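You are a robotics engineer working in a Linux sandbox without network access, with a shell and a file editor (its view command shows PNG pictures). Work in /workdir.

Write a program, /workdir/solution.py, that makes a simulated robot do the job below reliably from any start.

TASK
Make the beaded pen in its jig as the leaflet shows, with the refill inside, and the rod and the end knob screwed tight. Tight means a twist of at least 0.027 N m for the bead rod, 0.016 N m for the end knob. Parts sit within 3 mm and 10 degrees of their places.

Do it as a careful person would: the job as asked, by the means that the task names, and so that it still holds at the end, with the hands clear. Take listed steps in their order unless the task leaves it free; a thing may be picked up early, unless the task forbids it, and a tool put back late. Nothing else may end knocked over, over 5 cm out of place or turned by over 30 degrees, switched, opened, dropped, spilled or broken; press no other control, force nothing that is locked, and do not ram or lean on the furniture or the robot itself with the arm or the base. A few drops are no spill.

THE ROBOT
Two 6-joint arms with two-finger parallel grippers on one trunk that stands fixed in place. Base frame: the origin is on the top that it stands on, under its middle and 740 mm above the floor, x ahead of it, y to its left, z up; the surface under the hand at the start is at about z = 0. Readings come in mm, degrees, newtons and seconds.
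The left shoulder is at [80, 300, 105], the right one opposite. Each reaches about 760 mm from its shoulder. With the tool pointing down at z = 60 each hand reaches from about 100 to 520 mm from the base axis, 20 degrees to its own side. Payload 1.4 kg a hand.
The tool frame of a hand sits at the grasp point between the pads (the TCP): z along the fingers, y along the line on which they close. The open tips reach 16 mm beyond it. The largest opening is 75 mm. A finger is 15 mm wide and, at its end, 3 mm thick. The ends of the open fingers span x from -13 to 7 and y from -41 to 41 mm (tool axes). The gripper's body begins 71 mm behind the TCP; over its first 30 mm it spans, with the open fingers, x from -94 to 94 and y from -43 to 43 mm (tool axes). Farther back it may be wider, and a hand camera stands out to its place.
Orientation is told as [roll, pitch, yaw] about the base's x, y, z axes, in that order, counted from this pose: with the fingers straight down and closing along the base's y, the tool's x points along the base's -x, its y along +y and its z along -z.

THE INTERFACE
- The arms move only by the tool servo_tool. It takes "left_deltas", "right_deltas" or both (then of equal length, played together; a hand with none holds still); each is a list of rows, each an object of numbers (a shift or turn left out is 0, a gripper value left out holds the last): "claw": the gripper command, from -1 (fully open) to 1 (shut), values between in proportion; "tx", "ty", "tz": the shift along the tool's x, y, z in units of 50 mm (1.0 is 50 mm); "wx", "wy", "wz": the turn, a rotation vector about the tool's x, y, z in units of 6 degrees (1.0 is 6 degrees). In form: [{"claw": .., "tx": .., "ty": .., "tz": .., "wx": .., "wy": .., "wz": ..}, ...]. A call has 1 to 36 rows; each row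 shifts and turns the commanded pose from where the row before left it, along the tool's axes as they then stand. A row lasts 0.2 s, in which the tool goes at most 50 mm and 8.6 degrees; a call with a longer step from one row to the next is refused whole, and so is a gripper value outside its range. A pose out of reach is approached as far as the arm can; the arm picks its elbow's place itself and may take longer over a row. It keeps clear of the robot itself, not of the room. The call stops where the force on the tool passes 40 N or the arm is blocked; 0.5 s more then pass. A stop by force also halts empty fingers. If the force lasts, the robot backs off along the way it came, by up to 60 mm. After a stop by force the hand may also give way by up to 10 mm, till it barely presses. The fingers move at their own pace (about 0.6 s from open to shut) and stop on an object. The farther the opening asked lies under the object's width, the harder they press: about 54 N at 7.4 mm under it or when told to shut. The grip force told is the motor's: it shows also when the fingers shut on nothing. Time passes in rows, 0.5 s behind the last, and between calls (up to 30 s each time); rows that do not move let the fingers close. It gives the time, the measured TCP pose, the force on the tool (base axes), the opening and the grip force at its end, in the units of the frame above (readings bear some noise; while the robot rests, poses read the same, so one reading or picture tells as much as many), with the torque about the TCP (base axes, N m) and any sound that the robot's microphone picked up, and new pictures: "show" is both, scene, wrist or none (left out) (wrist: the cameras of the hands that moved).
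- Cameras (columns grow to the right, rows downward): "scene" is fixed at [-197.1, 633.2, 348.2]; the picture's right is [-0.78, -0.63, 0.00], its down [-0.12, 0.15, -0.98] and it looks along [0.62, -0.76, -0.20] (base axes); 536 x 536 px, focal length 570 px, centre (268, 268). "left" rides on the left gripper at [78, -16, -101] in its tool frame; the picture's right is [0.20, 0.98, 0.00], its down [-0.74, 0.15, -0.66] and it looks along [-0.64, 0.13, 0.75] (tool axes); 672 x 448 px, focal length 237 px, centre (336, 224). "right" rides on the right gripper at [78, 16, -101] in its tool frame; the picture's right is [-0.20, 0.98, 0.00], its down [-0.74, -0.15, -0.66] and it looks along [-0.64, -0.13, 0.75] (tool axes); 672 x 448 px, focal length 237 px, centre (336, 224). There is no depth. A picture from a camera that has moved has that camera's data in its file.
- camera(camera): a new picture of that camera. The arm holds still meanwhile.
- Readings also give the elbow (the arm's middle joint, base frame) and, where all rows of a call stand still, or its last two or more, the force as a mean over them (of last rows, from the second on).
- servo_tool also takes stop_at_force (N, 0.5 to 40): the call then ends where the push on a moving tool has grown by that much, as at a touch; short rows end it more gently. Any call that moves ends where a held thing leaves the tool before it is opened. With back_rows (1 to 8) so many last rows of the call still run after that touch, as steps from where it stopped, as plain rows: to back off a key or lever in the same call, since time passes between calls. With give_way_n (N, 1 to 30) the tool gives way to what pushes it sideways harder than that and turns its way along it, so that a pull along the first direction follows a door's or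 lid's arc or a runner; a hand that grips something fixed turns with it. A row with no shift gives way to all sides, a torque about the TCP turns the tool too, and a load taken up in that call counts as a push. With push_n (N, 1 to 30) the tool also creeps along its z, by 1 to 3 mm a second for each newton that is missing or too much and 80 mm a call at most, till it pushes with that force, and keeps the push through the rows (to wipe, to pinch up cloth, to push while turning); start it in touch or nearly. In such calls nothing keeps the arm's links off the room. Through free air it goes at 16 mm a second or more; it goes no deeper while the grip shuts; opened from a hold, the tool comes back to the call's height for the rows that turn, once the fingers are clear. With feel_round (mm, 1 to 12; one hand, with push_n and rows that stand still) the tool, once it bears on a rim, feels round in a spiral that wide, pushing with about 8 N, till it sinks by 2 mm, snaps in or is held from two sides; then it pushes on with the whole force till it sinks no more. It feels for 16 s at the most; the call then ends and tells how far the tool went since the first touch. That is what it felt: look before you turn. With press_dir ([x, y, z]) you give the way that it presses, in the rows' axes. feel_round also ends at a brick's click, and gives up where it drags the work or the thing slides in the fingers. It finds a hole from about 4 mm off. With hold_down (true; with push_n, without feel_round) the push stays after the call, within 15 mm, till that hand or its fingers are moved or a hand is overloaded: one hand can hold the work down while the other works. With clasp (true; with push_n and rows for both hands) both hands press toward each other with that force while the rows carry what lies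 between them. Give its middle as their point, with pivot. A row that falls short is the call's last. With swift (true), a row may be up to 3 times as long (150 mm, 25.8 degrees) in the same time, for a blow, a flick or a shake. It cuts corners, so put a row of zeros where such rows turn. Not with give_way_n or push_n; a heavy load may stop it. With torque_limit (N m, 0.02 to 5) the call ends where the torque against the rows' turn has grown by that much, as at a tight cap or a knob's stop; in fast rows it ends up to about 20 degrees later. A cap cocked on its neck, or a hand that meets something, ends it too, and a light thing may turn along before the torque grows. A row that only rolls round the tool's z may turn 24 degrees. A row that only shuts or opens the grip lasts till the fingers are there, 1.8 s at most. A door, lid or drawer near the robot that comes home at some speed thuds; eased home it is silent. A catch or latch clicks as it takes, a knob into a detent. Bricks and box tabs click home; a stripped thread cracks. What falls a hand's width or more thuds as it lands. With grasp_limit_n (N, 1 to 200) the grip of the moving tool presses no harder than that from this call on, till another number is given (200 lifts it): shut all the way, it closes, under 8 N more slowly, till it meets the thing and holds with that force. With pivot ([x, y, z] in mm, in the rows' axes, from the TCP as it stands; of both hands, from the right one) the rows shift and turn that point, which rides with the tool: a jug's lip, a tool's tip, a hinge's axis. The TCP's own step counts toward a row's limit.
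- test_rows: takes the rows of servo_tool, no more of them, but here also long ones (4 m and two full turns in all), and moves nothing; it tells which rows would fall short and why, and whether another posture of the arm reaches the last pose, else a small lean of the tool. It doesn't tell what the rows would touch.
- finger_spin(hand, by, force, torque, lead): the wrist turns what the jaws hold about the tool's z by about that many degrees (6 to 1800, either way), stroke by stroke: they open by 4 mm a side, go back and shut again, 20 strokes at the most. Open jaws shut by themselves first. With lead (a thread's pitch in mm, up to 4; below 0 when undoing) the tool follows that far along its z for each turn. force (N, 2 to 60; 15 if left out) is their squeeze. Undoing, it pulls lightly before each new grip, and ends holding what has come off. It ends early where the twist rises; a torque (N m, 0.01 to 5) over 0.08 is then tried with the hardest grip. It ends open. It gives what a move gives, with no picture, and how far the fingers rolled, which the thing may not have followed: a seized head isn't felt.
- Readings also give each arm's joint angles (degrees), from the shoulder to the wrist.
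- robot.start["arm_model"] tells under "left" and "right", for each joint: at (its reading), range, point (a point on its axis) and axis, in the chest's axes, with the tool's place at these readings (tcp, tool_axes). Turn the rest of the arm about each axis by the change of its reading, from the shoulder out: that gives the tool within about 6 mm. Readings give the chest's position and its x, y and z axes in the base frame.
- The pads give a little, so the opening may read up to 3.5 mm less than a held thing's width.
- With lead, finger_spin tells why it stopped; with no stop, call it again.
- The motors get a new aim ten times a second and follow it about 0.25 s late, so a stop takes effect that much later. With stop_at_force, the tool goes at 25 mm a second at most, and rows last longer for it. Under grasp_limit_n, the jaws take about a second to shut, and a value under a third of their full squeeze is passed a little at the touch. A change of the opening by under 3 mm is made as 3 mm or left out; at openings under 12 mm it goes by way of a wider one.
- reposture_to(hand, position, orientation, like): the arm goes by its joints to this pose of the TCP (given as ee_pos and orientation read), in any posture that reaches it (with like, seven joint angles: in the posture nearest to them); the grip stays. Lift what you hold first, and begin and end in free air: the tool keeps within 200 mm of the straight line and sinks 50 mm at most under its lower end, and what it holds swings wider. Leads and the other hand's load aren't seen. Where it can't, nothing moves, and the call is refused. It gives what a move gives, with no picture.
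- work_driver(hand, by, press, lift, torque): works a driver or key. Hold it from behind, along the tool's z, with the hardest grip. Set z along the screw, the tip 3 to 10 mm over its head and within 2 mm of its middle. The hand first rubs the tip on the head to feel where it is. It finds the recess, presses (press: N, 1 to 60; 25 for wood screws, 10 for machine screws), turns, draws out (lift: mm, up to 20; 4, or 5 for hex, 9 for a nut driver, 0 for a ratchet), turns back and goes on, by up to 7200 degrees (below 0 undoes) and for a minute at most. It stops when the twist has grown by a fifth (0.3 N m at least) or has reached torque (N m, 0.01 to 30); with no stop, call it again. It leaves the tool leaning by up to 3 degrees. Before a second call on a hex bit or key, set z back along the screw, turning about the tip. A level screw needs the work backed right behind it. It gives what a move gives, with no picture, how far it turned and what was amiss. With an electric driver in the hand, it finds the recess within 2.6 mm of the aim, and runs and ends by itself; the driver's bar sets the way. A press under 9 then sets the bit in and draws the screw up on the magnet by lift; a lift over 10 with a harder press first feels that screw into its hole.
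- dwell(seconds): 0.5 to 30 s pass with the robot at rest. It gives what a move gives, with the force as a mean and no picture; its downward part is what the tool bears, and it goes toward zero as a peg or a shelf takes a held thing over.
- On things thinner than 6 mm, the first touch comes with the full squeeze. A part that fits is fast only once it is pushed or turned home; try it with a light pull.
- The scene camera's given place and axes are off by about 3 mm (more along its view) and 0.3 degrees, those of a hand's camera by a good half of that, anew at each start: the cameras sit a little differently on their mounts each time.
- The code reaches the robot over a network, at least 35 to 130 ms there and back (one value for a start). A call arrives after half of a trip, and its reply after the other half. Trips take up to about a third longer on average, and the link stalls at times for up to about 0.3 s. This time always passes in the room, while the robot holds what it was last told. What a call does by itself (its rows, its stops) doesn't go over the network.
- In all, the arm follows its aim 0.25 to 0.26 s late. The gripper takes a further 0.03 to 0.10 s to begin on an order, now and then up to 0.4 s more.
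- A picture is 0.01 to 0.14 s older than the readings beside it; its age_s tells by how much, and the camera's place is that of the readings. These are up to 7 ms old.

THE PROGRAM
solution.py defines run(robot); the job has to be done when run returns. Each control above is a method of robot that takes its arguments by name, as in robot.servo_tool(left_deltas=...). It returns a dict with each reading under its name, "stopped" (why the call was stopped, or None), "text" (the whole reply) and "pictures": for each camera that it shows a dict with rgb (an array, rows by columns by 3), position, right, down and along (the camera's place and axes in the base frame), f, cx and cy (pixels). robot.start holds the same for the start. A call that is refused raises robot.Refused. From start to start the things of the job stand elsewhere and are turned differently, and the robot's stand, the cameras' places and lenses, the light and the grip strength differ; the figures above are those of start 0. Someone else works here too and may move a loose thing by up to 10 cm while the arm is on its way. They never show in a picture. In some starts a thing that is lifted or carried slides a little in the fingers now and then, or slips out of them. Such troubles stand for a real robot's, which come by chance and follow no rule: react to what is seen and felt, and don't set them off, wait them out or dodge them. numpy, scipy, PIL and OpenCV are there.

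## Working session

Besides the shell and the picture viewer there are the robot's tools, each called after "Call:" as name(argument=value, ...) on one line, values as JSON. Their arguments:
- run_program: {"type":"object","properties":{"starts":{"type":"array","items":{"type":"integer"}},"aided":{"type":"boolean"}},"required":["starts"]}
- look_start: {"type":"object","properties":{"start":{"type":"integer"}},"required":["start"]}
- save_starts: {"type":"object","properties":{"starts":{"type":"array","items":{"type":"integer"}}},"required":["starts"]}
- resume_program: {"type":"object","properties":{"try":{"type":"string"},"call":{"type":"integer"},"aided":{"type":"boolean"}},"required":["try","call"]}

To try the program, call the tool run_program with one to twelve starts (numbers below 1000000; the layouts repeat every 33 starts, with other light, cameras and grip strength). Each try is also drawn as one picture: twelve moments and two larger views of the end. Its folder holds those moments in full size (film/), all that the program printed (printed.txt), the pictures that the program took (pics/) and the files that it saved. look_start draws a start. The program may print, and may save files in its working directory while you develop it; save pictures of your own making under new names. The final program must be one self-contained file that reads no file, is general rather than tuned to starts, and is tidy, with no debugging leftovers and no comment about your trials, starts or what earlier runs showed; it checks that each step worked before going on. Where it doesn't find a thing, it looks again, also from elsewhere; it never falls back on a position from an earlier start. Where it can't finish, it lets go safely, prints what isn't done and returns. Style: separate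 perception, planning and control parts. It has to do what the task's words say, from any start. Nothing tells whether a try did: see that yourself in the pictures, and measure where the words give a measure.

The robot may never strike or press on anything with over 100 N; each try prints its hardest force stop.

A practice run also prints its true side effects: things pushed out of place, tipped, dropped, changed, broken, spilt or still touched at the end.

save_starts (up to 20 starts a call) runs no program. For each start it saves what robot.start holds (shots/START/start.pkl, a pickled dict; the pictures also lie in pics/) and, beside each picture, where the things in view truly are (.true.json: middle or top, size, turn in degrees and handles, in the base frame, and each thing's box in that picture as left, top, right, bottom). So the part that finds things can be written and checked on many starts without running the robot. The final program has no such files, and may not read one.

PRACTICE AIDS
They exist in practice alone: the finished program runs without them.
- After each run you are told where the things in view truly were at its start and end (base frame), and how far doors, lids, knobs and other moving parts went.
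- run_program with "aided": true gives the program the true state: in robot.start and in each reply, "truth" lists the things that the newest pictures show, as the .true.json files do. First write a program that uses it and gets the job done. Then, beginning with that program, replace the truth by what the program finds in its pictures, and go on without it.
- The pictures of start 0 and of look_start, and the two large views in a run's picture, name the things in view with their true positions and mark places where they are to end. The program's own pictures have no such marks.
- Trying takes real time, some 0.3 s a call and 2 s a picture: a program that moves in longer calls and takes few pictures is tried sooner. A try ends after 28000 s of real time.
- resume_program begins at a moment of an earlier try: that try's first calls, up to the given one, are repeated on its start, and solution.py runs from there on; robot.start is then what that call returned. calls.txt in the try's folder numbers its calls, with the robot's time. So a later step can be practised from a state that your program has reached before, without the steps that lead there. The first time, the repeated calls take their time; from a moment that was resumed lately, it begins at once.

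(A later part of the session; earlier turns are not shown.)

```bash
cd /workdir && cat src/40_parts.py
```

```text
# ======================================================================================
# Perception: the parts
# ======================================================================================

EDGE_STEP = 0.5  # pixels between the samples across an outline
PLAIN = 0.3  # the least support for an outline that is really there


def outline(view, part, piece):
    """Points along the outline of a piece in a view, with their pixels and outward directions."""
    points = to_world(part.pose, piece.points)
    pixels = view.project(points)
    hull = cv2.convexHull(pixels.astype(np.float32), returnPoints=False)[:, 0]
    hull = np.r_[hull, hull[0]]
    run = np.r_[0, np.cumsum(np.linalg.norm(np.diff(pixels[hull], axis=0), axis=1))]
    marks = np.linspace(0, run[-1], int(np.clip(run[-1] / 1.2, 24, 160)), endpoint=False)
    points = np.column_stack([np.interp(marks, run, column) for column in points[hull].T])
    pixels = view.project(points)
    along = np.roll(pixels, -1, 0) - np.roll(pixels, 1, 0)
    normals = unit(along[:, ::-1] * [1, -1] + 1e-9)
    normals *= np.sign(((pixels - pixels.mean(0)) * normals).sum())
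    lengthwise = unit(view.project(points + part.axis) - pixels + 1e-9)
    keep = (view.depth(points) > 20) & (np.abs((lengthwise * normals).sum(1)) <= piece.ends + 1e-6)
    return points[keep], pixels[keep], normals[keep]


def edge_evidence(view, part, piece, reach):
    """For points of an outline: how they move with the part and with blur, and how like its edge each offset looks."""
    points, pixels, normals = outline(view, part, piece)
    offsets = np.arange(-reach - 3, reach + 4) * EDGE_STEP
    places = pixels[:, None] + offsets[:, None] * normals[:, None]
    visible = view.open_at(places)
    keep = visible[:, reach + 3]
    if not keep.any():
        return np.zeros((0, 6)), np.zeros((0, 2 * reach + 1))
    points, pixels, normals, places, visible = (a[keep] for a in (points, pixels, normals, places, visible))
    beside = (normals[:, ::-1] * [1, -1])[:, None] * (1.5 if piece.ends < 0.3 else 0.7)
    colours = np.mean([view.sample(places + side * beside) for side in (-1, 0, 1)], 0)
    change = colours[:, 4:-2] - colours[:, 2:-4]
    size = np.linalg.norm(change - 0.55 * change.mean(-1, keepdims=True), axis=-1)
    size *= 150 / (colours[:, 3:-3].mean(-1) + 40)
    strength = size ** 2 / (size ** 2 + 16) * (0.5 + 0.5 * size / (size + 25))
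    strength *= size / (maximum_filter1d(size, 7, axis=1) + 1e-6)
    if piece.colour:
        unlike = colour_distances(view, colours)[..., COLOUR_NAMES == piece.colour].min(-1)
        strength *= 0.25 + 0.75 * np.clip((unlike[:, 6:] - unlike[:, :-6]) / 0.2, 0, 1)
    moves = [np.broadcast_to(v, points.shape) for v in np.eye(3)]
    moves += [np.radians(np.cross(v, points - part.place)) for v in part.pose[:3, :2].T]
    slopes = np.column_stack([((view.project(points + 0.1 * move) - pixels) * normals).sum(1) for move in moves])
    return np.column_stack([slopes / 0.1, np.ones(len(slopes))]) / EDGE_STEP, np.where(visible[:, 3:-3], strength, 0.15)


def nudged(part, change):
    return Part(part.shape, part.place + change[:3], turn(part.pose[:3, :2] @ change[3:5]) @ part.axis)


@dataclass
class Fit:
    """A part as its outline shows it: how well the edges agree (0 to 1), and over how many points."""
    part: Part
    support: float = 0.0
    points: int = 0
    bore: float = 1.0
    change: np.ndarray = None
    information: np.ndarray = None


def fit_outline(views, guess, shift, tilt, pieces=None, blur=0.0):
    """The pose near a guess at which a part's outline best follows the edges; shift and tilt are the doubts."""
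    spread = np.r_[np.broadcast_to(shift, 3), tilt, tilt, blur] + 1e-3
    random = np.random.default_rng(0)
    fit, total = Fit(guess), np.zeros(6)
    for width in (1.0, 0.35, 0.1):
        reach = int(min(6 + width * 10 * (spread[:3].max() + np.radians(tilt) * guess.shape.height), 70))
        evidence = [edge_evidence(view, fit.part, piece, reach)
                    for view in views for piece in pieces or guess.shape.pieces]
        slopes, strength = (np.vstack(column) for column in zip(*evidence))
        if len(slopes) < 8:
            return Fit(guess)
        rows, offsets = np.arange(len(slopes))[:, None], np.arange(-reach, reach + 1)
        change = np.zeros(6)
        for scale in (1.3, 0.4, 0.12):
            trials = change + np.vstack([np.zeros(6), random.normal(0, scale * width * spread, (700, 6))])
            columns = np.clip(np.round(slopes @ trials.T), -reach, reach).astype(int) + reach
            scores = strength[rows, columns].sum(0) - 0.6 * (((total + trials) / spread) ** 2).sum(1)
            change = trials[scores.argmax()]
        for _ in range(6):
            weights = strength ** 4 * np.exp(-0.5 * ((offsets - (slopes @ change)[:, None]) / 1.6) ** 2) + 1e-9
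            found = weights @ offsets / weights.sum(1)
            trust = 0.5 * np.minimum(weights.max(1) ** 0.5, 0.5)
            information = slopes.T * trust @ slopes + np.diag(spread ** -2)
            change = np.linalg.solve(information, slopes.T @ (trust * found) - total / spread ** 2)
        columns = np.clip(np.round(slopes @ change), -reach, reach).astype(int) + reach
        total = total + change
        fit = Fit(nudged(guess, total), strength[rows[:, 0], columns].mean(), len(slopes))
        fit.change, fit.information = total[:5], np.linalg.inv(np.linalg.inv(information)[:5, :5])
    return fit


def measure(views, guess, shift, tilt, pieces=None):
    """A part as all the views show it, or None. Each view is fitted alone, so that they need not quite agree."""
    fits = [fit_outline([view], guess, shift, tilt, pieces, blur=0.25) for view in views]
    if min(fit.support for fit in fits) < PLAIN or min(fit.points for fit in fits) < 8:
        return None
    prior = np.diag((np.r_[np.broadcast_to(shift, 3), tilt, tilt] + 1e-3) ** -2)
    information = sum(fit.information for fit in fits) - (len(fits) - 1) * prior
    return nudged(guess, np.linalg.solve(information, sum(fit.information @ fit.change for fit in fits)))


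def directions(count, lowest=0.0):
    """Directions spread evenly over the part of a sphere above some height."""
    z = 1 - (np.arange(count) / count) * (1 - lowest)
    angles = 2.39996 * np.arange(count)
    return np.column_stack([np.sqrt(1 - z * z) * np.cos(angles), np.sqrt(1 - z * z) * np.sin(angles), z])


BORE_AXES = directions(900)
BORE_RINGS = np.array([axes_along(axis) for axis in BORE_AXES]) @ ring_of_balls(1, 0, 0)[:, :3].T


def find_bore(views, bead):
    """The direction of a bead's bore, from the dark mouth at its ends, and how plainly that shows."""
    rings, half = np.swapaxes(BORE_RINGS, 1, 2), bead.shape.height / 2
    scores, weights = np.zeros(len(BORE_AXES)), np.full(len(BORE_AXES), 0.15)
    for view in views:
        facing = BORE_AXES @ unit(view.eye - bead.place)
        ends = BORE_AXES[:, None] * np.sign(facing)[:, None, None]
        inner, outer = (view.project(bead.place + ends * height + rings * radius)
                        for height, radius in ((half, MOUTH - 1.2), (half - 0.7, MOUTH + 1.2)))
        dark, light = (np.log(view.sample(pixels).sum(-1).clip(0) + 30) for pixels in (inner, outer))
        weight = np.clip(2 * np.abs(facing) - 0.7, 0, 1) * view.open_at(outer).all(1)
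        scores += weight * np.sort(np.clip(light - dark, -0.3, 0.3), 1)[:, :6].mean(1)
        weights += weight
    scores /= weights
    best = scores.argmax()
    nearness = BORE_AXES @ BORE_AXES[best]
    shares = np.maximum(scores - 0.7 * scores[best], 1e-9) * (np.abs(nearness) > 0.95) * np.sign(nearness)
    return unit(shares @ BORE_AXES), scores[best]


def find_leaflet(views):
    """The pose of the leaflet's stand: the middle of its front edge, with x pointing behind it."""
    across = np.linspace(-200, 200, 21)
    face = [[0.52 * z, y, z] for z in (6, 16, 40, 90) for y in across]
    table = [[x, y, 0] for x in (-5, -14, -30) for y in across]
    table += [[x, side * y, 0] for x in (0, 8, 16) for y in (222, 240, 260) for side in (-1, 1)]
    points, signs = np.array(face + table), np.r_[-np.ones(len(face)), np.ones(len(table))]
    maps = [np.float32((colour_names(view, cv2.blur(view.rgb, (3, 3))) == "table") - 0.5) for view in views]
    best = np.array([190.0, 0.0, 0.0])
    for runs in ((np.arange(-150, 181, 15), np.arange(-360, 361, 40), np.arange(-28, 29, 4)),
                 (np.arange(-15, 16, 3), np.arange(-60, 61, 10), np.arange(-4, 4.1, 1)),
                 (np.arange(-3, 4, 1), np.arange(-12, 13, 4), np.arange(-1, 1.1, 0.5))):
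        trials = best + grid_of(*runs)
        poses = frame(turn(trials[:, 2:] * UP), trials * [1, 1, 0])
        places = points @ np.swapaxes(poses[:, :3, :3], 1, 2) + poses[:, None, :3, 3]
        scores = 0
        for view, table_map in zip(views, maps):
            pixels = view.project(places)
            values = view.sample(pixels, table_map, cv2.INTER_NEAREST) * view.open_at(pixels) * signs
            scores += np.minimum(values, 2 * values).sum(1)
        best = trials[scores.argmax()]
    return poses[scores.argmax()]


def colour_shares(views, places):
    """For each colour of a loose thing, the share of the views that show it at each of some places."""
    names = np.array(["gold", "teal", "purple", "pink", "grey"])
    votes, seen = 0, 0
    for view in views:
        pixels = view.project(places)
        weight = view.open_at(pixels) * np.minimum(250 / np.linalg.norm(places - view.eye, axis=-1), 1.3) ** 3
        colours = colour_names(view, view.sample(pixels, cv2.GaussianBlur(view.rgb, (0, 0), 0.7)))
        votes, seen = votes + weight * (colours == names[:, None, None]), seen + weight
    return zip(names, votes / (seen + 0.1))


def find_things(views, low, high):
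    """The colour and rough place of each loose thing that the views agree on, within some bounds."""
    pegs = np.pad(PEGS, ((0, 0), (0, 1)), constant_values=PEG_TOP + 3.5)
    pegs = pegs[((PEGS > low) & (PEGS < high)).all(1)]
    things = [(name, peg) for name, shares in colour_shares(views, pegs[:, None] + ring_of_balls(4, 0, 0)[:, :3])
              for peg in pegs[shares.mean(1) > 0.6]] if len(pegs) else []
    views = [view.behind(view.screens + [peg + ALL_ROUND * [6, 6, 4] for _, peg in things]) for view in views]
    spots = np.stack(np.meshgrid(*(np.arange(a, b, 2.0) for a, b in zip(low, high)), indexing="ij"), -1)
    spots = np.concatenate([spots, surface_under(spots)[..., None] + 4.0], -1)
    for name, shares in colour_shares(views, spots):
        shares = cv2.GaussianBlur(shares, (0, 0), 1.5)
        while shares.max() > (0.8 if name == "grey" else 0.4) and len(things) < 40:
            distances = np.linalg.norm(spots - spots.reshape(-1, 3)[shares.argmax()], axis=-1)
            things.append((name, np.average(spots[distances < 7], 0, shares[distances < 7] ** 3)))
            shares[distances < (17 if name == "pink" else 11)] = 0
    return things


LOOSE_SHAPES = [TEAL, PURPLE, PINK, YELLOW, KNOB, SPACER, OTHER]


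def resting(shape, place, axis, level=None):
    """A part above a place, with its lowest point on some level or on what lies beneath it."""
    level = surface_under(place) if level is None else level
    return Part(shape, np.r_[place[:2], level - (shape.points @ axes_along(axis)[2]).min()], axis)


def best_views(views, place, count):
    """The nearest of the views that show a place."""
    views = [view for view in views if view.sees(place + ALL_ROUND * 5).mean() > 0.8]
    return sorted(views, key=lambda view: np.linalg.norm(view.eye - place))[:count]


def recognise(views, colour, place, doubt=3.0):
    """The part of some colour, and its pose, that best explains the outline near a place."""
    views = [view.up_to(place, PEG_BODIES) for view in best_views(views, place, 4)]
    if not views:
        return None
    peg = PEGS[np.linalg.norm(PEGS - place[:2], axis=1).argmin()]
    shapes = [shape for shape in LOOSE_SHAPES if shape.colour == colour]
    fits = [fit_outline(views, resting(shape, place, UP), [doubt, doubt, 0.7], 0) for shape in shapes]
    if np.linalg.norm(peg - place[:2]) < 12:
        fits += [fit_outline(views, resting(shape, peg, UP, PEG_TOP), 0.7, 0) for shape in shapes]
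    best = max(fits, key=lambda fit: fit.support)
    if best.part.shape in (SPACER, KNOB):
        flat = [heading(azimuth) for azimuth in range(0, 360, 45)]
        guesses = [resting(SPACER, best.part.place, axis) for axis in directions(13)[2:]]
        guesses += [resting(KNOB, best.part.place, axis) for axis in flat + [-UP]]
        tilted = max((fit_outline(views, guess, [1.5, 1.5, 0.7], 12) for guess in guesses), key=lambda fit: fit.support)
        if tilted.support > best.support + 0.04 and angle_between(tilted.part.axis, UP) > 20:
            best = tilted
    else:
        for _ in range(2):
            axis, best.bore = find_bore(views, best.part)
            axis = UP if angle_between(axis, UP) < 12 else axis
            level = None if best.part.place[2] < PEG_TOP + 4 else PEG_TOP
            bore, best = best.bore, fit_outline(views, resting(best.part.shape, best.part.place, axis, level), 1.0, 0)
            best.bore = bore
        inside = views[0].sample(views[0].project(best.part.place + 5 * ALL_ROUND))
        if best.part.shape is YELLOW and np.median(chroma(inside) - views[0].tint, 0)[0] > 0.18:
            best.part.shape = OTHER
    return best



def find_parts(views, low, high, screens):
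    """The loose parts that the views show within some bounds; the screens cover what is known already."""
    views = [view.behind(view.screens + screens) for view in views]
    fits = [recognise(views, colour, place) for colour, place in find_things(views, low, high)]
    parts = []
    for fit in sorted((fit for fit in fits if fit and fit.support > PLAIN), key=lambda fit: -fit.support):
        if all(np.linalg.norm(fit.part.place - part.place) > 8 for part in parts):
            parts.append(fit.part)
    return parts
```

```bash
cd /workdir && cat src/50_planning.py src/55_grasps.py
```

```text
# ======================================================================================
# Planning: clearance and paths
# ======================================================================================

class Solid:
    """A convex body that tells how far points are from it."""

    def __init__(self, corners):
        self.corners = np.asarray(corners, float)
        self.normals = np.unique(np.vstack([ConvexHull(corners).equations[:, :3], ALL_ROUND]).round(4), axis=0)
        self.offsets = (self.corners @ self.normals.T).max(0)

    def distance(self, points):
        return (points @ self.normals.T - self.offsets).max(-1)


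class Leaflet(Solid):
    """The leaflet on its stand, with balls along the edges that a hand's faces could meet."""

    def __init__(self, pose):
        super().__init__(to_world(pose, LEAFLET))
        self.edges = np.array([np.r_[self.corners[a] + share * (self.corners[b] - self.corners[a]), 0]
                               for a, b in ((1, 2), (5, 6), (2, 6)) for share in np.linspace(0, 1, 20)])


FOOT_RADIUS = 75.0
FINGERTIP_CORNERS = 2 * len(FINGER_PIECES[0])
FINGER_SOLIDS = [Solid(piece) for piece in FINGER_PIECES]
HAND_SOLIDS = [Solid(piece) for piece in HAND_PIECES]


def hand_gaps(tools, opening, balls):
    """For each tool pose, how far the fingers and how far the rest of the hand stay from some balls."""
    local = (balls[:, :3] - tools[:, None, :3, 3]) @ tools[:, :3, :3]
    near = (np.abs(local - [3, 0, -87]) < np.array([103, 62, 103]) + FAR + balls[:, 3:]).all(-1)
    rows, columns = np.nonzero(near)
    points = local[rows, columns]
    beside = np.column_stack([points[:, 0], np.abs(points[:, 1]) - opening / 2, points[:, 2]])
    gaps = np.full((2, len(tools)), FAR)
    for gap, solids, at in zip(gaps, (FINGER_SOLIDS, HAND_SOLIDS), (beside, points)):
        np.minimum.at(gap, rows, np.min([solid.distance(at) for solid in solids], 0) - balls[columns, 3])
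    return gaps


def ball_gaps(moving, balls):
    """For each row of moving balls, how far they stay from the other balls."""
    a, b = moving[..., :3], balls[:, :3]
    squares = (a * a).sum(-1)[..., None] + (b * b).sum(-1) - 2 * a @ b.T
    return (np.sqrt(np.maximum(squares, 0)) - moving[..., 3:] - balls[:, 3]).min((1, 2))


def carried(tools, balls):
    """Balls that ride with a tool, for each of its poses."""
    places = balls[:, :3] @ np.swapaxes(tools[:, :3, :3], 1, 2) + tools[:, None, :3, 3]
    return np.concatenate([places, np.broadcast_to(balls[:, 3:], places.shape[:2] + (1,))], -1)


def link_balls(skeleton):
    """Balls along the links of an arm, for each row of joint places."""
    places = [skeleton[:, k] + share * (skeleton[:, k + 1] - skeleton[:, k])
              for k, count in ((1, 5), (2, 5), (3, 2), (4, 1)) for share in np.arange(count) / count]
    places = np.stack(places, 1)
    return np.concatenate([places, np.full(places.shape[:2] + (1,), 46.0)], -1)


class Room:
    """What one arm has to keep clear of, as things stand now."""

    def __init__(self, scene, arm, opening, load=None, ignore=None, alone=False):
        self.calibration, self.leaflet = arm.calibration, scene.leaflet
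        self.opening, self.load = opening, load
        self.corners = np.pad(np.vstack(hand_pieces(opening)), ((0, 0), (0, 1)))
        self.things = np.vstack([FIXTURES] + [part.balls() for part in scene.things() if part is not ignore])
        self.robot = np.vstack([np.r_[arm.other.foot, FOOT_RADIUS] if alone else arm.other.balls(),
                                np.r_[arm.foot, FOOT_RADIUS]])

    def gaps(self, joints):
        """For rows of motor angles: the gap beside the fingers and their load, beneath them, and that of the rest."""
        tools = self.calibration.tools(joints)
        links = link_balls(self.calibration.skeleton(joints))[:, 4:]
        corners = carried(tools, self.corners)[..., :3]
        fingers, hand = hand_gaps(tools, self.opening, self.things)
        heights = corners[..., 2] - surface_under(corners)
        fine, floor = [fingers], [heights[:, :FINGERTIP_CORNERS].min(1)]
        coarse = [hand, heights[:, FINGERTIP_CORNERS:].min(1),
                  hand_gaps(tools, self.opening, self.robot).min(0) - 10, links[..., 2].min(1) - 70,
                  ball_gaps(links, self.robot[:-1]) - 10, ball_gaps(links, self.things[self.things[:, 2] > 60])]
        if self.leaflet:
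            coarse += [self.leaflet.distance(corners).min(1) - 5, self.leaflet.distance(links[..., :3]).min(1) - 51,
                       hand_gaps(tools, self.opening, self.leaflet.edges).min(0) - 5]
        if self.load:
            load = carried(tools, self.load.balls())
            fine += [ball_gaps(load, self.things)]
            floor += [(load[..., 2] - load[..., 3] - surface_under(load)).min(1)]
            coarse += [ball_gaps(load, self.robot)]
        return np.min(fine, 0), np.min(floor, 0), np.min(coarse, 0)

    def gap(self, joints):
        fine, floor, coarse = self.gaps(joints)
        return np.min([fine, floor / 2, coarse], 0)


def joint_line(start, goal, step=1.5):
    count = int(np.abs(goal - start).max() / step) + 1
    return start + np.arange(1, count + 1)[:, None] / count * (goal - start)


def free_path(room, chain, start, goal, margin=18.0):
    """Motor angles that lead from start to goal through free air, by way of random stops if need be."""
    ends = np.array([start, goal])
    end_gaps = room.gap(ends)

    def is_free(a, b):
        line = joint_line(a, b)
        away = np.abs(line[:, None] - ends).max(-1)
        return (room.gap(line) >= np.minimum(margin, (end_gaps - 1 + 0.5 * away).min(1))).all()

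    def route(tree, index):
        return [] if index is None else [tree[index][0]] + route(tree, tree[index][1])

    def join(tree, joints):
        for index in np.argsort([np.abs(node - joints).sum() for node, _ in tree])[:2]:
            if is_free(tree[index][0], joints):
                tree.append((joints, index))
                return True
        return False

    random = np.random.default_rng(0)
    trees, stops = ([(start, None)], [(goal, None)]), [start, goal] if is_free(start, goal) else None
    for attempt in range(0 if stops else 400):
        width = min(1.0, 0.15 + attempt / 60)
        joints = start + random.random() * (goal - start) + width * random.normal([0, -12, -12, 0, 0, 0], 20)
        if chain.spare(joints) > 2 and room.gap(joints)[0] > margin and all([join(tree, joints) for tree in trees]):
            stops = route(trees[0], len(trees[0]) - 1)[::-1] + route(trees[1], len(trees[1]) - 1)[1:]
            break
    if not stops:
        raise Trouble("there is no free way for the arm")
    legs = []
    while len(stops) > 1:
        reach = next(k for k in range(len(stops) - 1, 0, -1) if k == 1 or is_free(stops[0], stops[k]))
        legs.append(joint_line(stops[0], stops[reach]))
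        stops = stops[reach:]
    return legs


# ======================================================================================
# Planning: grasps, holds and viewpoints
# ======================================================================================

GRIP_SPOT = np.array([1.5, 0.0, 11.0])  # the place between the pads at which parts are held
TO_FINGERTIP = np.array([2.5, 0.0, 3.5])  # how far from there a flat part may be held
TIP_ROUNDING = 0.6  # the fingers' corners are round, so they stop short of the model's by this much
WIDE_OPEN, NEARLY_SHUT = 75.0, 14.0
HOVER = 50.0  # how far back a hand stands before it closes in on a part


@dataclass
class Seat:
    """Where a part's origin comes down: it starts at entry and may drop the last of the way to end."""
    entry: np.ndarray
    end: np.ndarray
    drop: float = 0.0
    twist: float = 0.0  # how far the hand must be able to turn there, either way
    axis: np.ndarray = field(default_factory=UP.copy)


@dataclass
class Hold:
    """How a hand presents its load at a seat, and how far short of the end it has to let go."""
    score: float
    azimuth: float
    short: float


@dataclass
class Grasp:
    """How a hand takes a part: the pose and opening at the part, and the part's pose in the hand."""
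    score: float
    arm: object
    tool: np.ndarray
    opening: float
    load: Part


def presenting(load, point, azimuths, axis=UP):
    """Tool poses that stand a held part at a point along an axis, with the hand turned to some azimuths."""
    upright = swing(FINGERS_DOWN @ load.axis, UP) @ FINGERS_DOWN
    rotations = swing(UP, axis) @ turn(np.multiply.outer(azimuths, UP)) @ upright
    return frame(rotations, point - rotations @ load.place)


def lean_of(tools):
    return np.degrees(np.arccos(np.clip(-tools[..., 2, 2], -1, 1)))


def hold_options(arm, loads, seat):
    """For each load and each of some azimuths: how well the arm can reach a seat, or minus infinity."""
    offsets = np.arange(-105, 106, 15)
    azimuths = arm.outward(seat.end) + offsets
    tools = np.array([presenting(load, seat.entry, azimuths, seat.axis) for load in loads])
    joints, reached = arm.solve(tools, 3.0)
    spare = np.where(reached, arm.chain.spare(joints), -np.inf).reshape(tools.shape[:2])
    spare = minimum_filter1d(spare, 1 + 2 * int(seat.twist // 15), axis=1, mode="constant", cval=-np.inf)
    askew = np.abs(wrap(azimuth_of(-tools[..., :3, 0] + tools[..., :3, 2]) - arm.outward(seat.end)))
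    return azimuths, 0.2 * np.minimum(spare, 10) - 0.02 * askew - 0.05 * np.abs(lean_of(tools) - 24)


def plan_hold(scene, arm, load, seat, ignore=None):
    """The best way for an arm to bring its load down on a seat and draw back from it, or None."""
    azimuths, (scores,) = hold_options(arm, [load], seat)
    length = np.linalg.norm(seat.entry - seat.end)
    shorts = np.linspace(length, 0, int(length / 1.5) + 2)
    rooms = [Room(scene, arm, load.shape.width + gap, ignore=ignore, alone=True) for gap in (0, 7)]
    best = None
    for index in np.argsort(-scores)[:min(5, np.isfinite(scores).sum())]:
        if best and best.score > scores[index]:
            break
        bottom = presenting(load, seat.end, azimuths[index], seat.axis)
        joints, good = arm.solve(shifted(bottom, np.outer(shorts / length, seat.entry - seat.end)))
        for fine, floor, coarse in (room.gaps(joints) for room in rooms):
            good &= (fine > 0.3) & (floor > 0) & (coarse > 5)
        short = shorts[np.cumprod(good).sum() - 1]
        score = scores[index] - 0.04 * short
        if good[0] and short <= seat.drop and (best is None or score > best.score):
            best = Hold(score, azimuths[index], short)
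    return best


def grasp_pose(part, azimuth, lean):
    """The tool pose that holds a part: as deep between the pads as what it lies on allows."""
    for share in np.linspace(0, 1, 8):
        tool = tool_pose(part.at(part.shape.grip), azimuth, lean, GRIP_SPOT + share * TO_FINGERTIP)
        clearance = to_world(tool, FINGER_PIECES[0])[:, 2].min() - surface_under(part.place) + TIP_ROUNDING
        if clearance > 0:
            break
    return shifted(tool, UP * max(0.0, -clearance))


def grasp_options(scene, arm, part):
    """The grasps with which an arm can come at a part, shut on it and lift it."""
    outward = arm.outward(part.place)
    azimuths = outward + np.arange(-105, 106, 15)
    if abs(part.axis[2]) < 0.99:
        azimuths = np.r_[azimuths, azimuth_of(part.axis) + np.array([0, 180])]
    across = np.abs(np.array([heading(azimuth + 90) for azimuth in azimuths]) @ part.axis)
    choices = grid_of(azimuths[across < (0.5 if part.shape.is_ball else 0.09)], np.arange(-30, 46, 5))
    tools = np.array([grasp_pose(part, azimuth, lean) for azimuth, lean in choices])
    stages = np.array([tools, shifted(tools, -HOVER * tools[:, :3, 2]), shifted(tools, 40 * UP)])
    joints, reached = arm.solve(stages)
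    keep = reached.reshape(3, -1).all(0)
    if not keep.any():
        return []
    joints, tools, choices = joints.reshape(3, -1, 6)[:, keep], tools[keep], choices[keep]
    ease = 0.1 * np.minimum(arm.chain.spare(joints).min(0), 10) - 0.01 * np.abs(wrap(choices[:, 0] - outward))
    ease -= 2 * np.abs(tools[:, :3, 1] @ part.axis) + 0.01 * np.linalg.norm(part.place - arm.foot)
    sights = unit((tools @ arm.calibration.mount)[:, :3, 3] - part.at(part.shape.grip))
    sights = np.pad(part.at(part.shape.grip) + sights[:, None] * np.arange(10, 60, 4)[:, None], ((0, 0), (0, 0), (0, 1)))
    ease += 0.4 * np.minimum(ball_gaps(sights, Room(scene, arm, 0, ignore=part).things), 4)
    shut = np.array([Room(scene, arm, part.shape.width, ignore=part, alone=True).gaps(stage) for stage in joints[::2]])
    openings, scores = part.shape.width + np.array([12, 8, 5]), []
    for opening in openings:
        room = Room(scene, arm, opening, alone=True)
        fine, floor, coarse = np.concatenate([[room.gaps(stage) for stage in joints[:2]], shut]).min(0)
        score = ease + np.minimum(fine, 4) + 0.3 * np.minimum(coarse, 12) + 0.01 * opening
        scores.append(np.where((fine > 0.8) & (floor > -TIP_ROUNDING - 0.1) & (coarse > 4), score, -np.inf))
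    grasps = []
    for tool, score, opening in zip(tools, np.max(scores, 0), openings[np.argmax(scores, 0)]):
        load = part.moved(np.linalg.inv(tool))
        for sign in (1, -1) if part.shape.either_way_up else (1,):
            if np.isfinite(score) and sign * load.axis[2] < 0.1:
                grasps.append(Grasp(score, arm, tool, opening, Part(load.shape, load.place, sign * load.axis)))
    return grasps


def choose_grasp(scene, part, grasps, seat):
    """Of some grasps of one arm, the best from which the part can be brought to a seat, or None."""
    if not grasps:
        return None
    keys = np.round([8 * grasp.load.axis for grasp in grasps], 1)
    _, first, kinds = np.unique(keys, axis=0, return_index=True, return_inverse=True)
    reach = hold_options(grasps[0].arm, [grasps[index].load for index in first], seat)[1].max(1)
    scores = np.array([grasp.score for grasp in grasps]) + reach[kinds.ravel()]
    best, tried = None, set()
    for index in np.argsort(-scores)[:np.isfinite(scores).sum()]:
        grasp, kind = grasps[index], kinds.ravel()[index]
        if len(tried) > 12 or best and best.score > scores[index]:
            break
        hold = None if kind in tried else plan_hold(scene, grasp.arm, grasp.load, seat, part)
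        tried.add(kind)
        if hold and (best is None or grasp.score + hold.score > best.score):
            best = replace(grasp, score=grasp.score + hold.score)
    return best


def free_spots(scene, arm, ignore=None):
    """Bare places on the table, those first that lie handiest for an arm."""
    spots = grid_of(np.arange(-140, 61, 20), np.arange(-340, 341, 20), [0])
    things = np.vstack([FIXTURES] + [part.balls() for part in scene.things() if part is not ignore])
    clear = ball_gaps(np.pad(spots, ((0, 0), (0, 1)))[:, None], things)
    spots = spots[(clear > 35) & (surface_under(spots) == 0)]
    reach = [np.linalg.norm((spots - foot)[:, :2], axis=1) for foot in (arm.foot, arm.other.foot)]
    return spots[np.argsort(np.abs(reach[0] - 280) + 0.3 * reach[1])]


def table_seat(shape, spot, axis=UP):
    end = resting(shape, spot, axis).place
    return Seat(end + 30 * UP, end, drop=3.0, axis=axis)


def viewpoints(arm, place, distances, leans, pixels):
    """Motor angles from which a place shows at one of some spots of the picture, counted in focal lengths.

    Also tells the camera's places, and its distances from the place along its axis.
    """
    azimuth, lean, distance, index = grid_of(arm.outward(place) + np.arange(-75, 76, 15), leans, distances,
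                                             range(len(pixels))).T
    sights = unit(np.pad(pixels, ((0, 0), (0, 1)), constant_values=1))[index.astype(int)] * distance[:, None]
    rotations = turn(np.outer(azimuth, UP)) @ turn(np.outer(lean, [0, -1, 0])) @ FINGERS_DOWN
    tools = frame(rotations, place - np.einsum("nab,nb->na", rotations, to_world(arm.calibration.mount, sights)))
    joints, reached = arm.solve(tools, 3.0)
    return joints[reached], (tools[reached] @ arm.calibration.mount)[:, :3, 3], sights[reached, 2]


def plan_look(scene, arm, place, earlier):
    """Motor angles for a close look at a place on the table, from another side than some earlier looks."""
    joints, eyes, _ = viewpoints(arm, place, (170, 210, 260), (-20, -10, 0, 10, 20), [(0, -0.3), (0, -0.65)])
    if not len(joints):
        return None
    rays = unit(eyes - place)
    news = np.min([np.linalg.norm(rays - unit(eye - place), axis=1) for eye in earlier] + [np.full(len(rays), 0.6)], 0)
    score = news - np.linalg.norm(eyes - place, axis=1) / 500 + 0.3 * rays[:, 2]
    score[Room(scene, arm, WIDE_OPEN).gap(joints) < 20] = -np.inf
    return joints[score.argmax()] if np.isfinite(score.max()) else None


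def plan_watch(scene, arm, holder, way):
    """Motor angles from which an arm sees the other one's load well, and is out of the way it will take.

    It looks past its shut fingers, with the side of the picture, which lets it stand close by.
    """
    load = holder.load.moved(holder.tool)
    place = load.at(load.shape.foot)
    joints, eyes, depths = viewpoints(arm, place, (170, 200, 230, 270), (15, 25, 35, 45),
                                      grid_of((-1.05, -0.7, 0.7, 1.05), (-0.3, 0.1)))
    if not len(joints):
        return None
    rim = to_world(holder.load.pose, load.shape.pieces[0].points[::5])
    lines = rim[:, None] + unit(to_local(holder.tool, eyes)[:, None] - rim)[:, :, None] * np.arange(3, 90, 6)[:, None]
    beside = np.abs(lines) * [0, 1, 0] + lines * [1, 0, 1] - [0, holder.opening / 2, 0]
    seen = 1 - (np.min([solid.distance(beside) for solid in FINGER_SOLIDS], 0) < 1.5).any(-1).mean(-1)
    own = unit((to_world(holder.tool, holder.calibration.mount[:3, 3]) - place)[:2])
    rays = unit(eyes - place)
    crossing = np.abs(rays[:, 0] * own[1] - rays[:, 1] * own[0])
    score = np.minimum(seen, 0.6) * np.minimum(crossing, 0.85) / depths * (rays[:, 2] > 0.05)
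    room = Room(scene, arm, NEARLY_SHUT)
    room.robot = np.vstack([holder.balls(holder.solve(shifted(holder.tool, way))[0][0]), room.robot])
    score[room.gap(joints) < 12] = 0
    return joints[score.argmax()] if score.max() > 0 else None


def plan_arc(scene, arm, point, azimuth):
    """Azimuths, running clockwise through a given one, along which a hand can turn its load about the pen."""
    azimuths = azimuth + np.arange(90, -91, -3)
    joints, good = arm.solve(presenting(arm.load, point, azimuths), 3.0)
    good &= Room(scene, arm, arm.load.shape.width + 9, alone=True).gaps(joints)[2] > 8
    good &= np.abs(wrap(azimuths - arm.outward(point))) < 62 + abs(wrap(azimuth - arm.outward(point)))
    middle = len(azimuths) // 2
    return azimuths[middle - np.cumprod(good[middle - 1::-1]).sum():middle + 1 + np.cumprod(good[middle + 1:]).sum()]
```

```bash
cd /workdir && cat src/60_arm.py src/70_job.py
```

```text
# ======================================================================================
# Control: the arms
# ======================================================================================

class Arm:
    """One arm: its readings, its camera and its moves, in true poses of the world frame."""
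    FINE_JOINTS = np.array([0.02, 1, 0.05, 1, 0.1, 6])  # how readily each joint is used for small corrections

    def __init__(self, robot, side, scene):
        self.robot, self.side, self.scene = robot, side, scene
        self.chain = Chain(robot.start, side)
        self.calibration = Calibration(self.chain)
        self.other = self.load = None
        self.mounts = []
        self.tint = table_tint(robot.start["pictures"][side])
        self.read(robot.start)
        self.aim = self.joints  # the motor angles that the present command is believed to stand for

    def read(self, reading):
        self.reading = reading
        self.joints = self.chain.read(reading, self.side)
        self.opening = reading[self.side + "_opening"]
        self.calibration.follow(self.joints)

    @property
    def tool(self):
        return self.calibration.tools(self.joints)[0]

    @property
    def foot(self):
        return self.calibration.skeleton(self.joints)[0, 0]

    def balls(self, joints=None):
        joints = self.joints if joints is None else joints
        riding = np.vstack([hand_balls(self.opening)] + ([self.load.balls()] if self.load else []))
        return np.vstack([link_balls(self.calibration.skeleton(joints))[0],
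                          carried(self.calibration.tools(joints), riding)[0]])

    def outward(self, point):
        """The azimuth from the arm's foot to a point."""
        return azimuth_of(np.asarray(point) - self.foot)

    def solve(self, poses, spare=2.0):
        """Motor angles for a row of poses, and which of them keep off the ends of the joints."""
        poses = np.reshape(poses, (-1, 4, 4))
        guess = np.tile(Calibration.USUAL_JOINTS.astype(float), (len(poses), 1))
        guess[:, 0] = self.chain.axes[0, 2] * self.outward(poses[:, :3, 3])
        guess[:, 5] = wrap(azimuth_of(-poses[:, :3, 0]) - self.outward(poses[:, :3, 3])) * self.chain.axes[5, 2] / 2
        joints, reached = self.calibration.motors(poses, guess)
        return joints, reached & (self.chain.spare(joints) > spare)

    def posed(self, point, azimuth, lean):
        """Motor angles for a pose in the base frame, given as for the left arm."""
        sign = 1 if self.side == "left" else -1
        goal = tool_pose(np.multiply(point, [1, sign, 1]), sign * azimuth, lean)
        return self.chain.inverse(goal[None], Calibration.USUAL_JOINTS)[0][0]

    def take_in(self, picture):
        """A view from a picture of this hand's camera, at the pose that the motors tell."""
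        told, measured = camera_on_tool(picture, read_pose(self.reading, self.side), self.opening)
        if measured is not None and self.opening > 74 and len(self.mounts) < 9:
            self.mounts.append(measured[:3, 3])
            self.calibration.mount = frame(told[:3, :3], np.median(self.mounts, 0))
        elif not self.mounts:
            self.calibration.mount = told
        view = View(picture, self.tool @ self.calibration.mount, self.tint)
        view.joints, view.slack, view.tool = self.joints, self.calibration.slack, self.tool
        return view.behind([to_world(view.tool, piece) for piece in hand_pieces(self.opening)[:7]])

    def snap(self):
        return self.take_in(self.robot.camera(camera=self.side)["pictures"][self.side])

    def look(self):
        """A view whose pose is registered to the boards, with both hands hidden in it."""
        view = self.snap()
        self.calibration.register(view)
        return view.behind([to_world(view.tool, piece) for piece in hand_pieces(self.opening)[:7]]
                           + [to_world(self.other.tool, piece) for piece in hand_pieces(self.other.opening)])

    def send(self, rows, **options):
        """Plays rows; tells whether they ran to their end."""
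        for first in range(0, len(rows), 36):
            reply = self.robot.servo_tool(**{self.side + "_deltas": rows[first:first + 36]}, **options)
            self.read(reply)
            self.other.read(reply)
            if reply["stopped"] or np.abs(self.joints - self.aim).max() > 6 and first + 36 >= len(rows):
                self.aim = self.joints
                return False
        return True

    def rows_along(self, path, speed, spin=36.0):
        """Rows that follow a path of motor angles, easing in and out, at mm and degrees a second."""
        path = np.vstack([self.aim, path])
        poses = self.chain.forward(path)[0]
        steps = pose_error(poses[1:], poses[:-1])
        times = np.max([np.linalg.norm(steps[:, :3], axis=1) / speed, np.linalg.norm(steps[:, 3:], axis=1) / spin,
                        np.abs(np.diff(path, axis=0)).max(1) / (1.5 * spin)], 0)
        clock = np.r_[0, np.cumsum(times + 1e-9)]
        count = int(clock[-1] / 0.2) + (3 if clock[-1] > 0.6 else 1)
        shares = np.minimum(np.minimum(np.arange(count), np.arange(count)[::-1]) + 1, 3 if count > 5 else 1)
        marks = np.r_[0, np.cumsum(shares)] / shares.sum() * clock[-1]
        poses = self.chain.forward(np.column_stack([np.interp(marks, clock, column) for column in path.T]))[0]
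        moves = np.linalg.inv(poses[:-1]) @ poses[1:]
        values = np.hstack([moves[:, :3, 3] / 50, turn_vector(moves[:, :3, :3]) / 6])
        self.aim = path[-1]
        return [dict(zip(("tx", "ty", "tz", "wx", "wy", "wz"), row)) for row in values.tolist()]

    def rows_through(self, poses, speed, spin=36.0):
        joints, reached = self.solve(poses, 0.5)
        if not reached.all():
            raise Trouble("a place is out of the %s arm's reach" % self.side)
        return self.rows_along(joints, speed, spin)

    def rows_to(self, goal, speed=40.0):
        return self.rows_through(between(self.calibration.tools(self.aim)[0], goal, GRIP_SPOT), speed)

    def move(self, rows, trust=0.4):
        """Plays rows in free air, and learns from where they end how the command has drifted."""
        if not self.send(rows):
            raise Trouble("the %s arm was stopped on its way" % self.side)
        self.aim = self.aim + trust * (self.joints - self.aim)

    def travel(self, joints, opening=None):
        """Goes round what is in the way to some motor angles, setting the fingers as it goes."""
        room = Room(self.scene, self, max(opening or 0, self.opening), self.load)
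        legs = free_path(room, self.chain, self.joints, joints)
        rows = [row for leg in legs for row in self.rows_along(leg, 130 if self.load else 190)]
        if opening is not None:
            rows[0]["claw"] = 1 - opening / 37.5
        self.move(rows + [{}] * max(0, 4 - len(rows)))

    def slide(self, goal, speed=40.0, trust=0.4):
        self.move(self.rows_to(goal, speed), trust)

    def settle(self, point, spot, tolerance, tries=6):
        """Brings a spot of the tool the last few millimetres to a point; tells the miss that is left.

        The joints stick and have play, so as few as will do are swung out a little and brought in anew.
        """
        for attempt in range(tries + 1):
            miss = point - to_world(self.tool, spot)
            if np.linalg.norm(miss / tolerance) < 1 + 0.1 * attempt or attempt == tries:
                return miss
            places = self.calibration.tools(self.joints + 0.01 * np.eye(6)) @ np.r_[spot, 1]
            effects = (places[:, :3] - to_world(self.tool, spot)).T / 0.01
            change = self.FINE_JOINTS * np.linalg.lstsq(effects * self.FINE_JOINTS, miss, rcond=None)[0]
            needed = np.linalg.norm(effects * change / np.reshape(tolerance, (-1, 1)), axis=0)
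            used = needed >= min(0.6, needed.max())
            goal = self.aim + used * (change - 0.4 * np.clip(change, -0.35, 0.35))
            outswing = goal + used * np.where(np.abs(effects[2]) > 0.5, np.sign(effects[2]), -np.sign(change)) * 0.8
            self.move(self.rows_along(outswing, 100) + [{}] + self.rows_along(goal, 100), 0)

    def dipped(self, depth):
        """Motor angles that lower the hand by the shoulder alone; one joint moves truer than several."""
        shoulder = np.eye(6)[1]
        return self.aim - depth * shoulder / self.chain.jacobian(self.aim)[1][0, 2, 1]

    def fingers(self, opening, force=None):
        """Opens the fingers to a width, or shuts them with a force; tells the width that they come to."""
        options = {} if force is None else {"grasp_limit_n": force}
        self.send([{"claw": 1 - opening / 37.5}, {}], **options)
        return self.opening


# ======================================================================================
# Control: the job
# ======================================================================================

REST = ((220, 330, 180), 0, 10)  # poses in the base frame, as for the left arm: place, azimuth and lean
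FIRST_RISE = ((375, 300, 150), 0, 3)
SURVEY = [((220, 230, 195), -25, 10), ((310, 330, 170), -70, 10), ((250, 120, 180), -45, 12),
          ((165, 110, 160), -10, 0), ((320, 70, 175), -15, 22), ((330, 310, 170), 5, 18), ((170, 330, 150), 10, 0)]
CARRY_FORCE = 10.0
ENTRY_GAP = 2.5  # how far above the pen a part is lined up


class Job:
    def __init__(self, robot):
        self.robot, self.scene = robot, Scene()
        self.arms = [Arm(robot, side, self.scene) for side in ("left", "right")]
        self.arms[0].other, self.arms[1].other = self.arms[::-1]
        self.stack, self.views = [], []
        self.scene.pen = pen_with(self.stack)

    # ---- finding things

    def survey(self):
        """Calibrates both arms on the boards, and finds the leaflet and the loose parts."""
        for arm in self.arms:
            arm.take_in(self.robot.start["pictures"][arm.side])
            arm.move(sum((arm.rows_along(joint_line(arm.aim, arm.posed(*pose)), 120)
                          for pose in (FIRST_RISE, SURVEY[0])), []))
        for arm in self.arms:
            views = []
            for pose in SURVEY:
                arm.move(arm.rows_along(joint_line(arm.aim, arm.posed(*pose)), 190))
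                if not any(view.screws for view in views):
                    arm.calibration.placement = np.eye(4)
                    arm.calibration.placement = np.linalg.inv(find_station(arm.snap()))
                views.append(arm.look())
            arm.move(arm.rows_along(joint_line(arm.aim, arm.posed(*REST)), 190))
            arm.calibration.rework(views)
            if sum(view.screws for view in views) < 12:
                raise Trouble("the %s camera does not find the boards" % arm.side)
            self.views += [view for view in views if view.screws]
        self.scene.leaflet = Leaflet(find_leaflet(self.views))
        self.scene.parts = [Part(ROD, np.r_[ROD_STAND, BOARD_TOP]), Part(REFILL, np.r_[SLEEVE, BOARD_TOP])]
        left, right = (arm.foot[:2] for arm in self.arms)
        self.scene.parts += self.parts_within(self.views, right + [0, -180], left + [540, 180])

    def parts_within(self, views, low, high):
        screens = [self.scene.leaflet.corners, body_of_revolution([(8, 40), (8, BARREL_TOP + 3)], 8)]
        screens += [body_of_revolution([(70, 0), (60, 110)], 12) + arm.foot * [1, 1, 0] for arm in self.arms]
        screens += [part.place + part.shape.pieces[0].points for part in self.scene.parts if part.shape is ROD]
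        return find_parts(views, low, high, screens)

    # ---- handling

    def rest(self, arm):
        joints = arm.posed(*REST)
        if np.abs(arm.joints - joints).max() > 3:
            arm.travel(joints)

    def plan_pick(self, shape, seat):
        """The part of some shape that is best taken to a seat, and the grasp for it."""
        plans = [(choose_grasp(self.scene, part, grasp_options(self.scene, arm, part), seat), part)
                 for part in self.scene.parts if part.shape is shape for arm in self.arms]
        return max((plan for plan in plans if plan[0]), key=lambda plan: plan[0].score, default=(None, None))

    def check_place(self, arm, part, doubt):
        """Where an arm's camera now shows a part that stands about, or None."""
        view = arm.look().between_fingers(arm.tool).up_to(part.place, PEG_BODIES)
        return measure([view], part, [doubt, doubt, 0.2], 0)

    def pick(self, grasp, part):
        """Looks at a part from close by, takes it and lifts it."""
        arm, back = grasp.arm, -grasp.tool[:3, 2]
        self.rest(arm.other)
        arm.travel(arm.solve(shifted(grasp.tool, HOVER * back))[0][0], max(grasp.opening, 30))
        seen = self.check_place(arm, part, 2.5)
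        if seen is None:
            raise Trouble("the %s is not where it was" % part.shape.name)
        goal = shifted(grasp.tool, (seen.place - part.place) * [1, 1, 0])
        part.place = seen.place
        arm.fingers(grasp.opening)
        arm.slide(shifted(goal, 8 * back), 60)
        arm.slide(goal)
        seen = self.check_place(arm, part, 1.5) or part
        point = to_world(goal, GRIP_SPOT) + (seen.place - part.place) * [1, 1, 0]
        part.place = seen.place
        arm.settle(point, GRIP_SPOT, [0.8, 0.8, 0.9])
        arm.fingers(0, CARRY_FORCE)
        seen = self.check_place(arm, part, 1.5) or part
        load = seen.moved(np.linalg.inv(arm.tool))
        arm.load = Part(part.shape, load.place, load.axis * np.sign(load.axis @ grasp.load.axis))
        self.scene.parts.remove(part)
        arm.slide(shifted(arm.tool, 40 * UP), 50)
        return arm

    def on_pen(self, height):
        return self.scene.pen.at(height - BARREL_PIVOT[2]) * [1, 1, 0] + height * UP

    def sight(self, arm):
        """Measures the load and the pen with both cameras."""
        views = [arm.look(), arm.other.look()]
        shape = arm.load.shape
        load = measure([view.between_fingers(arm.tool) for view in views], arm.load.moved(arm.tool),
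                       2.0, 0 if shape.is_ball else 3)
        if load is None:
            raise Trouble("the %s does not show in the fingers" % shape.name)
        arm.load = load.moved(np.linalg.inv(arm.tool))
        covered = [to_world(load.pose, piece.points) for piece in shape.pieces]
        pen = measure([view.behind(view.screens + covered) for view in views], pen_with(self.stack, self.scene.pen.axis),
                      [0.8, 0.8, 0.5], 1.5)
        if pen is None:
            raise Trouble("the top of the pen does not show")
        self.scene.pen = pen

    def line_up(self, arm, seat, top):
        """Brings the load's foot just above the top of the pen; tells how it is held there."""
        hold = plan_hold(self.scene, arm, arm.load, seat)
        if hold is None:
            raise Trouble("the %s cannot be brought to the pen as it is held" % arm.load.shape.name)
        foot = arm.load.shape.foot
        arm.travel(arm.solve(presenting(arm.load, self.on_pen(top + 12 - foot), hold.azimuth))[0][0])
        watch = plan_watch(self.scene, arm.other, arm, seat.end - seat.entry + hold.short * UP)
        if watch is None:
            raise Trouble("the other hand finds no place to watch from")
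        arm.other.fingers(NEARLY_SHUT)
        arm.other.travel(watch)
        for attempt in range(4):
            self.sight(arm)
            spot = arm.load.at(foot)
            lowered = arm.calibration.tools(arm.dipped(ENTRY_GAP))[0]
            drift = (to_world(lowered, spot) - to_world(arm.calibration.tools(arm.aim)[0], spot)) * [1, 1, 0]
            goal = presenting(arm.load, self.on_pen(top) + (ENTRY_GAP - foot) * UP - drift, hold.azimuth)
            miss = to_world(goal, spot) - to_world(arm.tool, spot)
            if np.linalg.norm(miss / [0.7, 0.7, 1.5]) < 1 + 0.2 * attempt:
                break
            if (np.abs(pose_error(goal, arm.tool)) > [6, 6, 4, 5, 5, 8]).any():
                arm.slide(goal)
            arm.settle(to_world(goal, spot), spot, [0.5, 0.5, 1.2])
        return hold

    def lower(self, arm, hold, point, speed):
        arm.send(arm.rows_to(presenting(arm.load, point, hold.azimuth), speed))

    def enter(self, arm, hold, top, depth):
        """Lowers a part that is lined up till its foot is some way below the top of the pen."""
        arm.send(arm.rows_along(arm.dipped(ENTRY_GAP + 4), 15))
        self.lower(arm, hold, self.on_pen(top - depth - arm.load.shape.foot), 20)

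    def let_go(self, arm):
        arm.fingers(arm.load.shape.width + 7)
        arm.load = None
        arm.slide(shifted(arm.tool, -HOVER * arm.tool[:3, 2]), 60)

    def mount(self, shape, height):
        self.stack.append((shape, height))
        self.scene.pen = pen_with(self.stack, self.scene.pen.axis)

    def stroke(self, arm, arc, height, force):
        """Opens, turns back to the start of an arc about the pen, grips and turns to its end."""
        arm.fingers(arm.load.shape.width + 9)
        arm.move(arm.rows_through(presenting(arm.load, (height + 0.5) * UP, arc[::-1]), 100), 0.2)
        arm.fingers(0, force)
        arm.send(arm.rows_through(presenting(arm.load, (height - 0.5) * UP, arc), 100))
```

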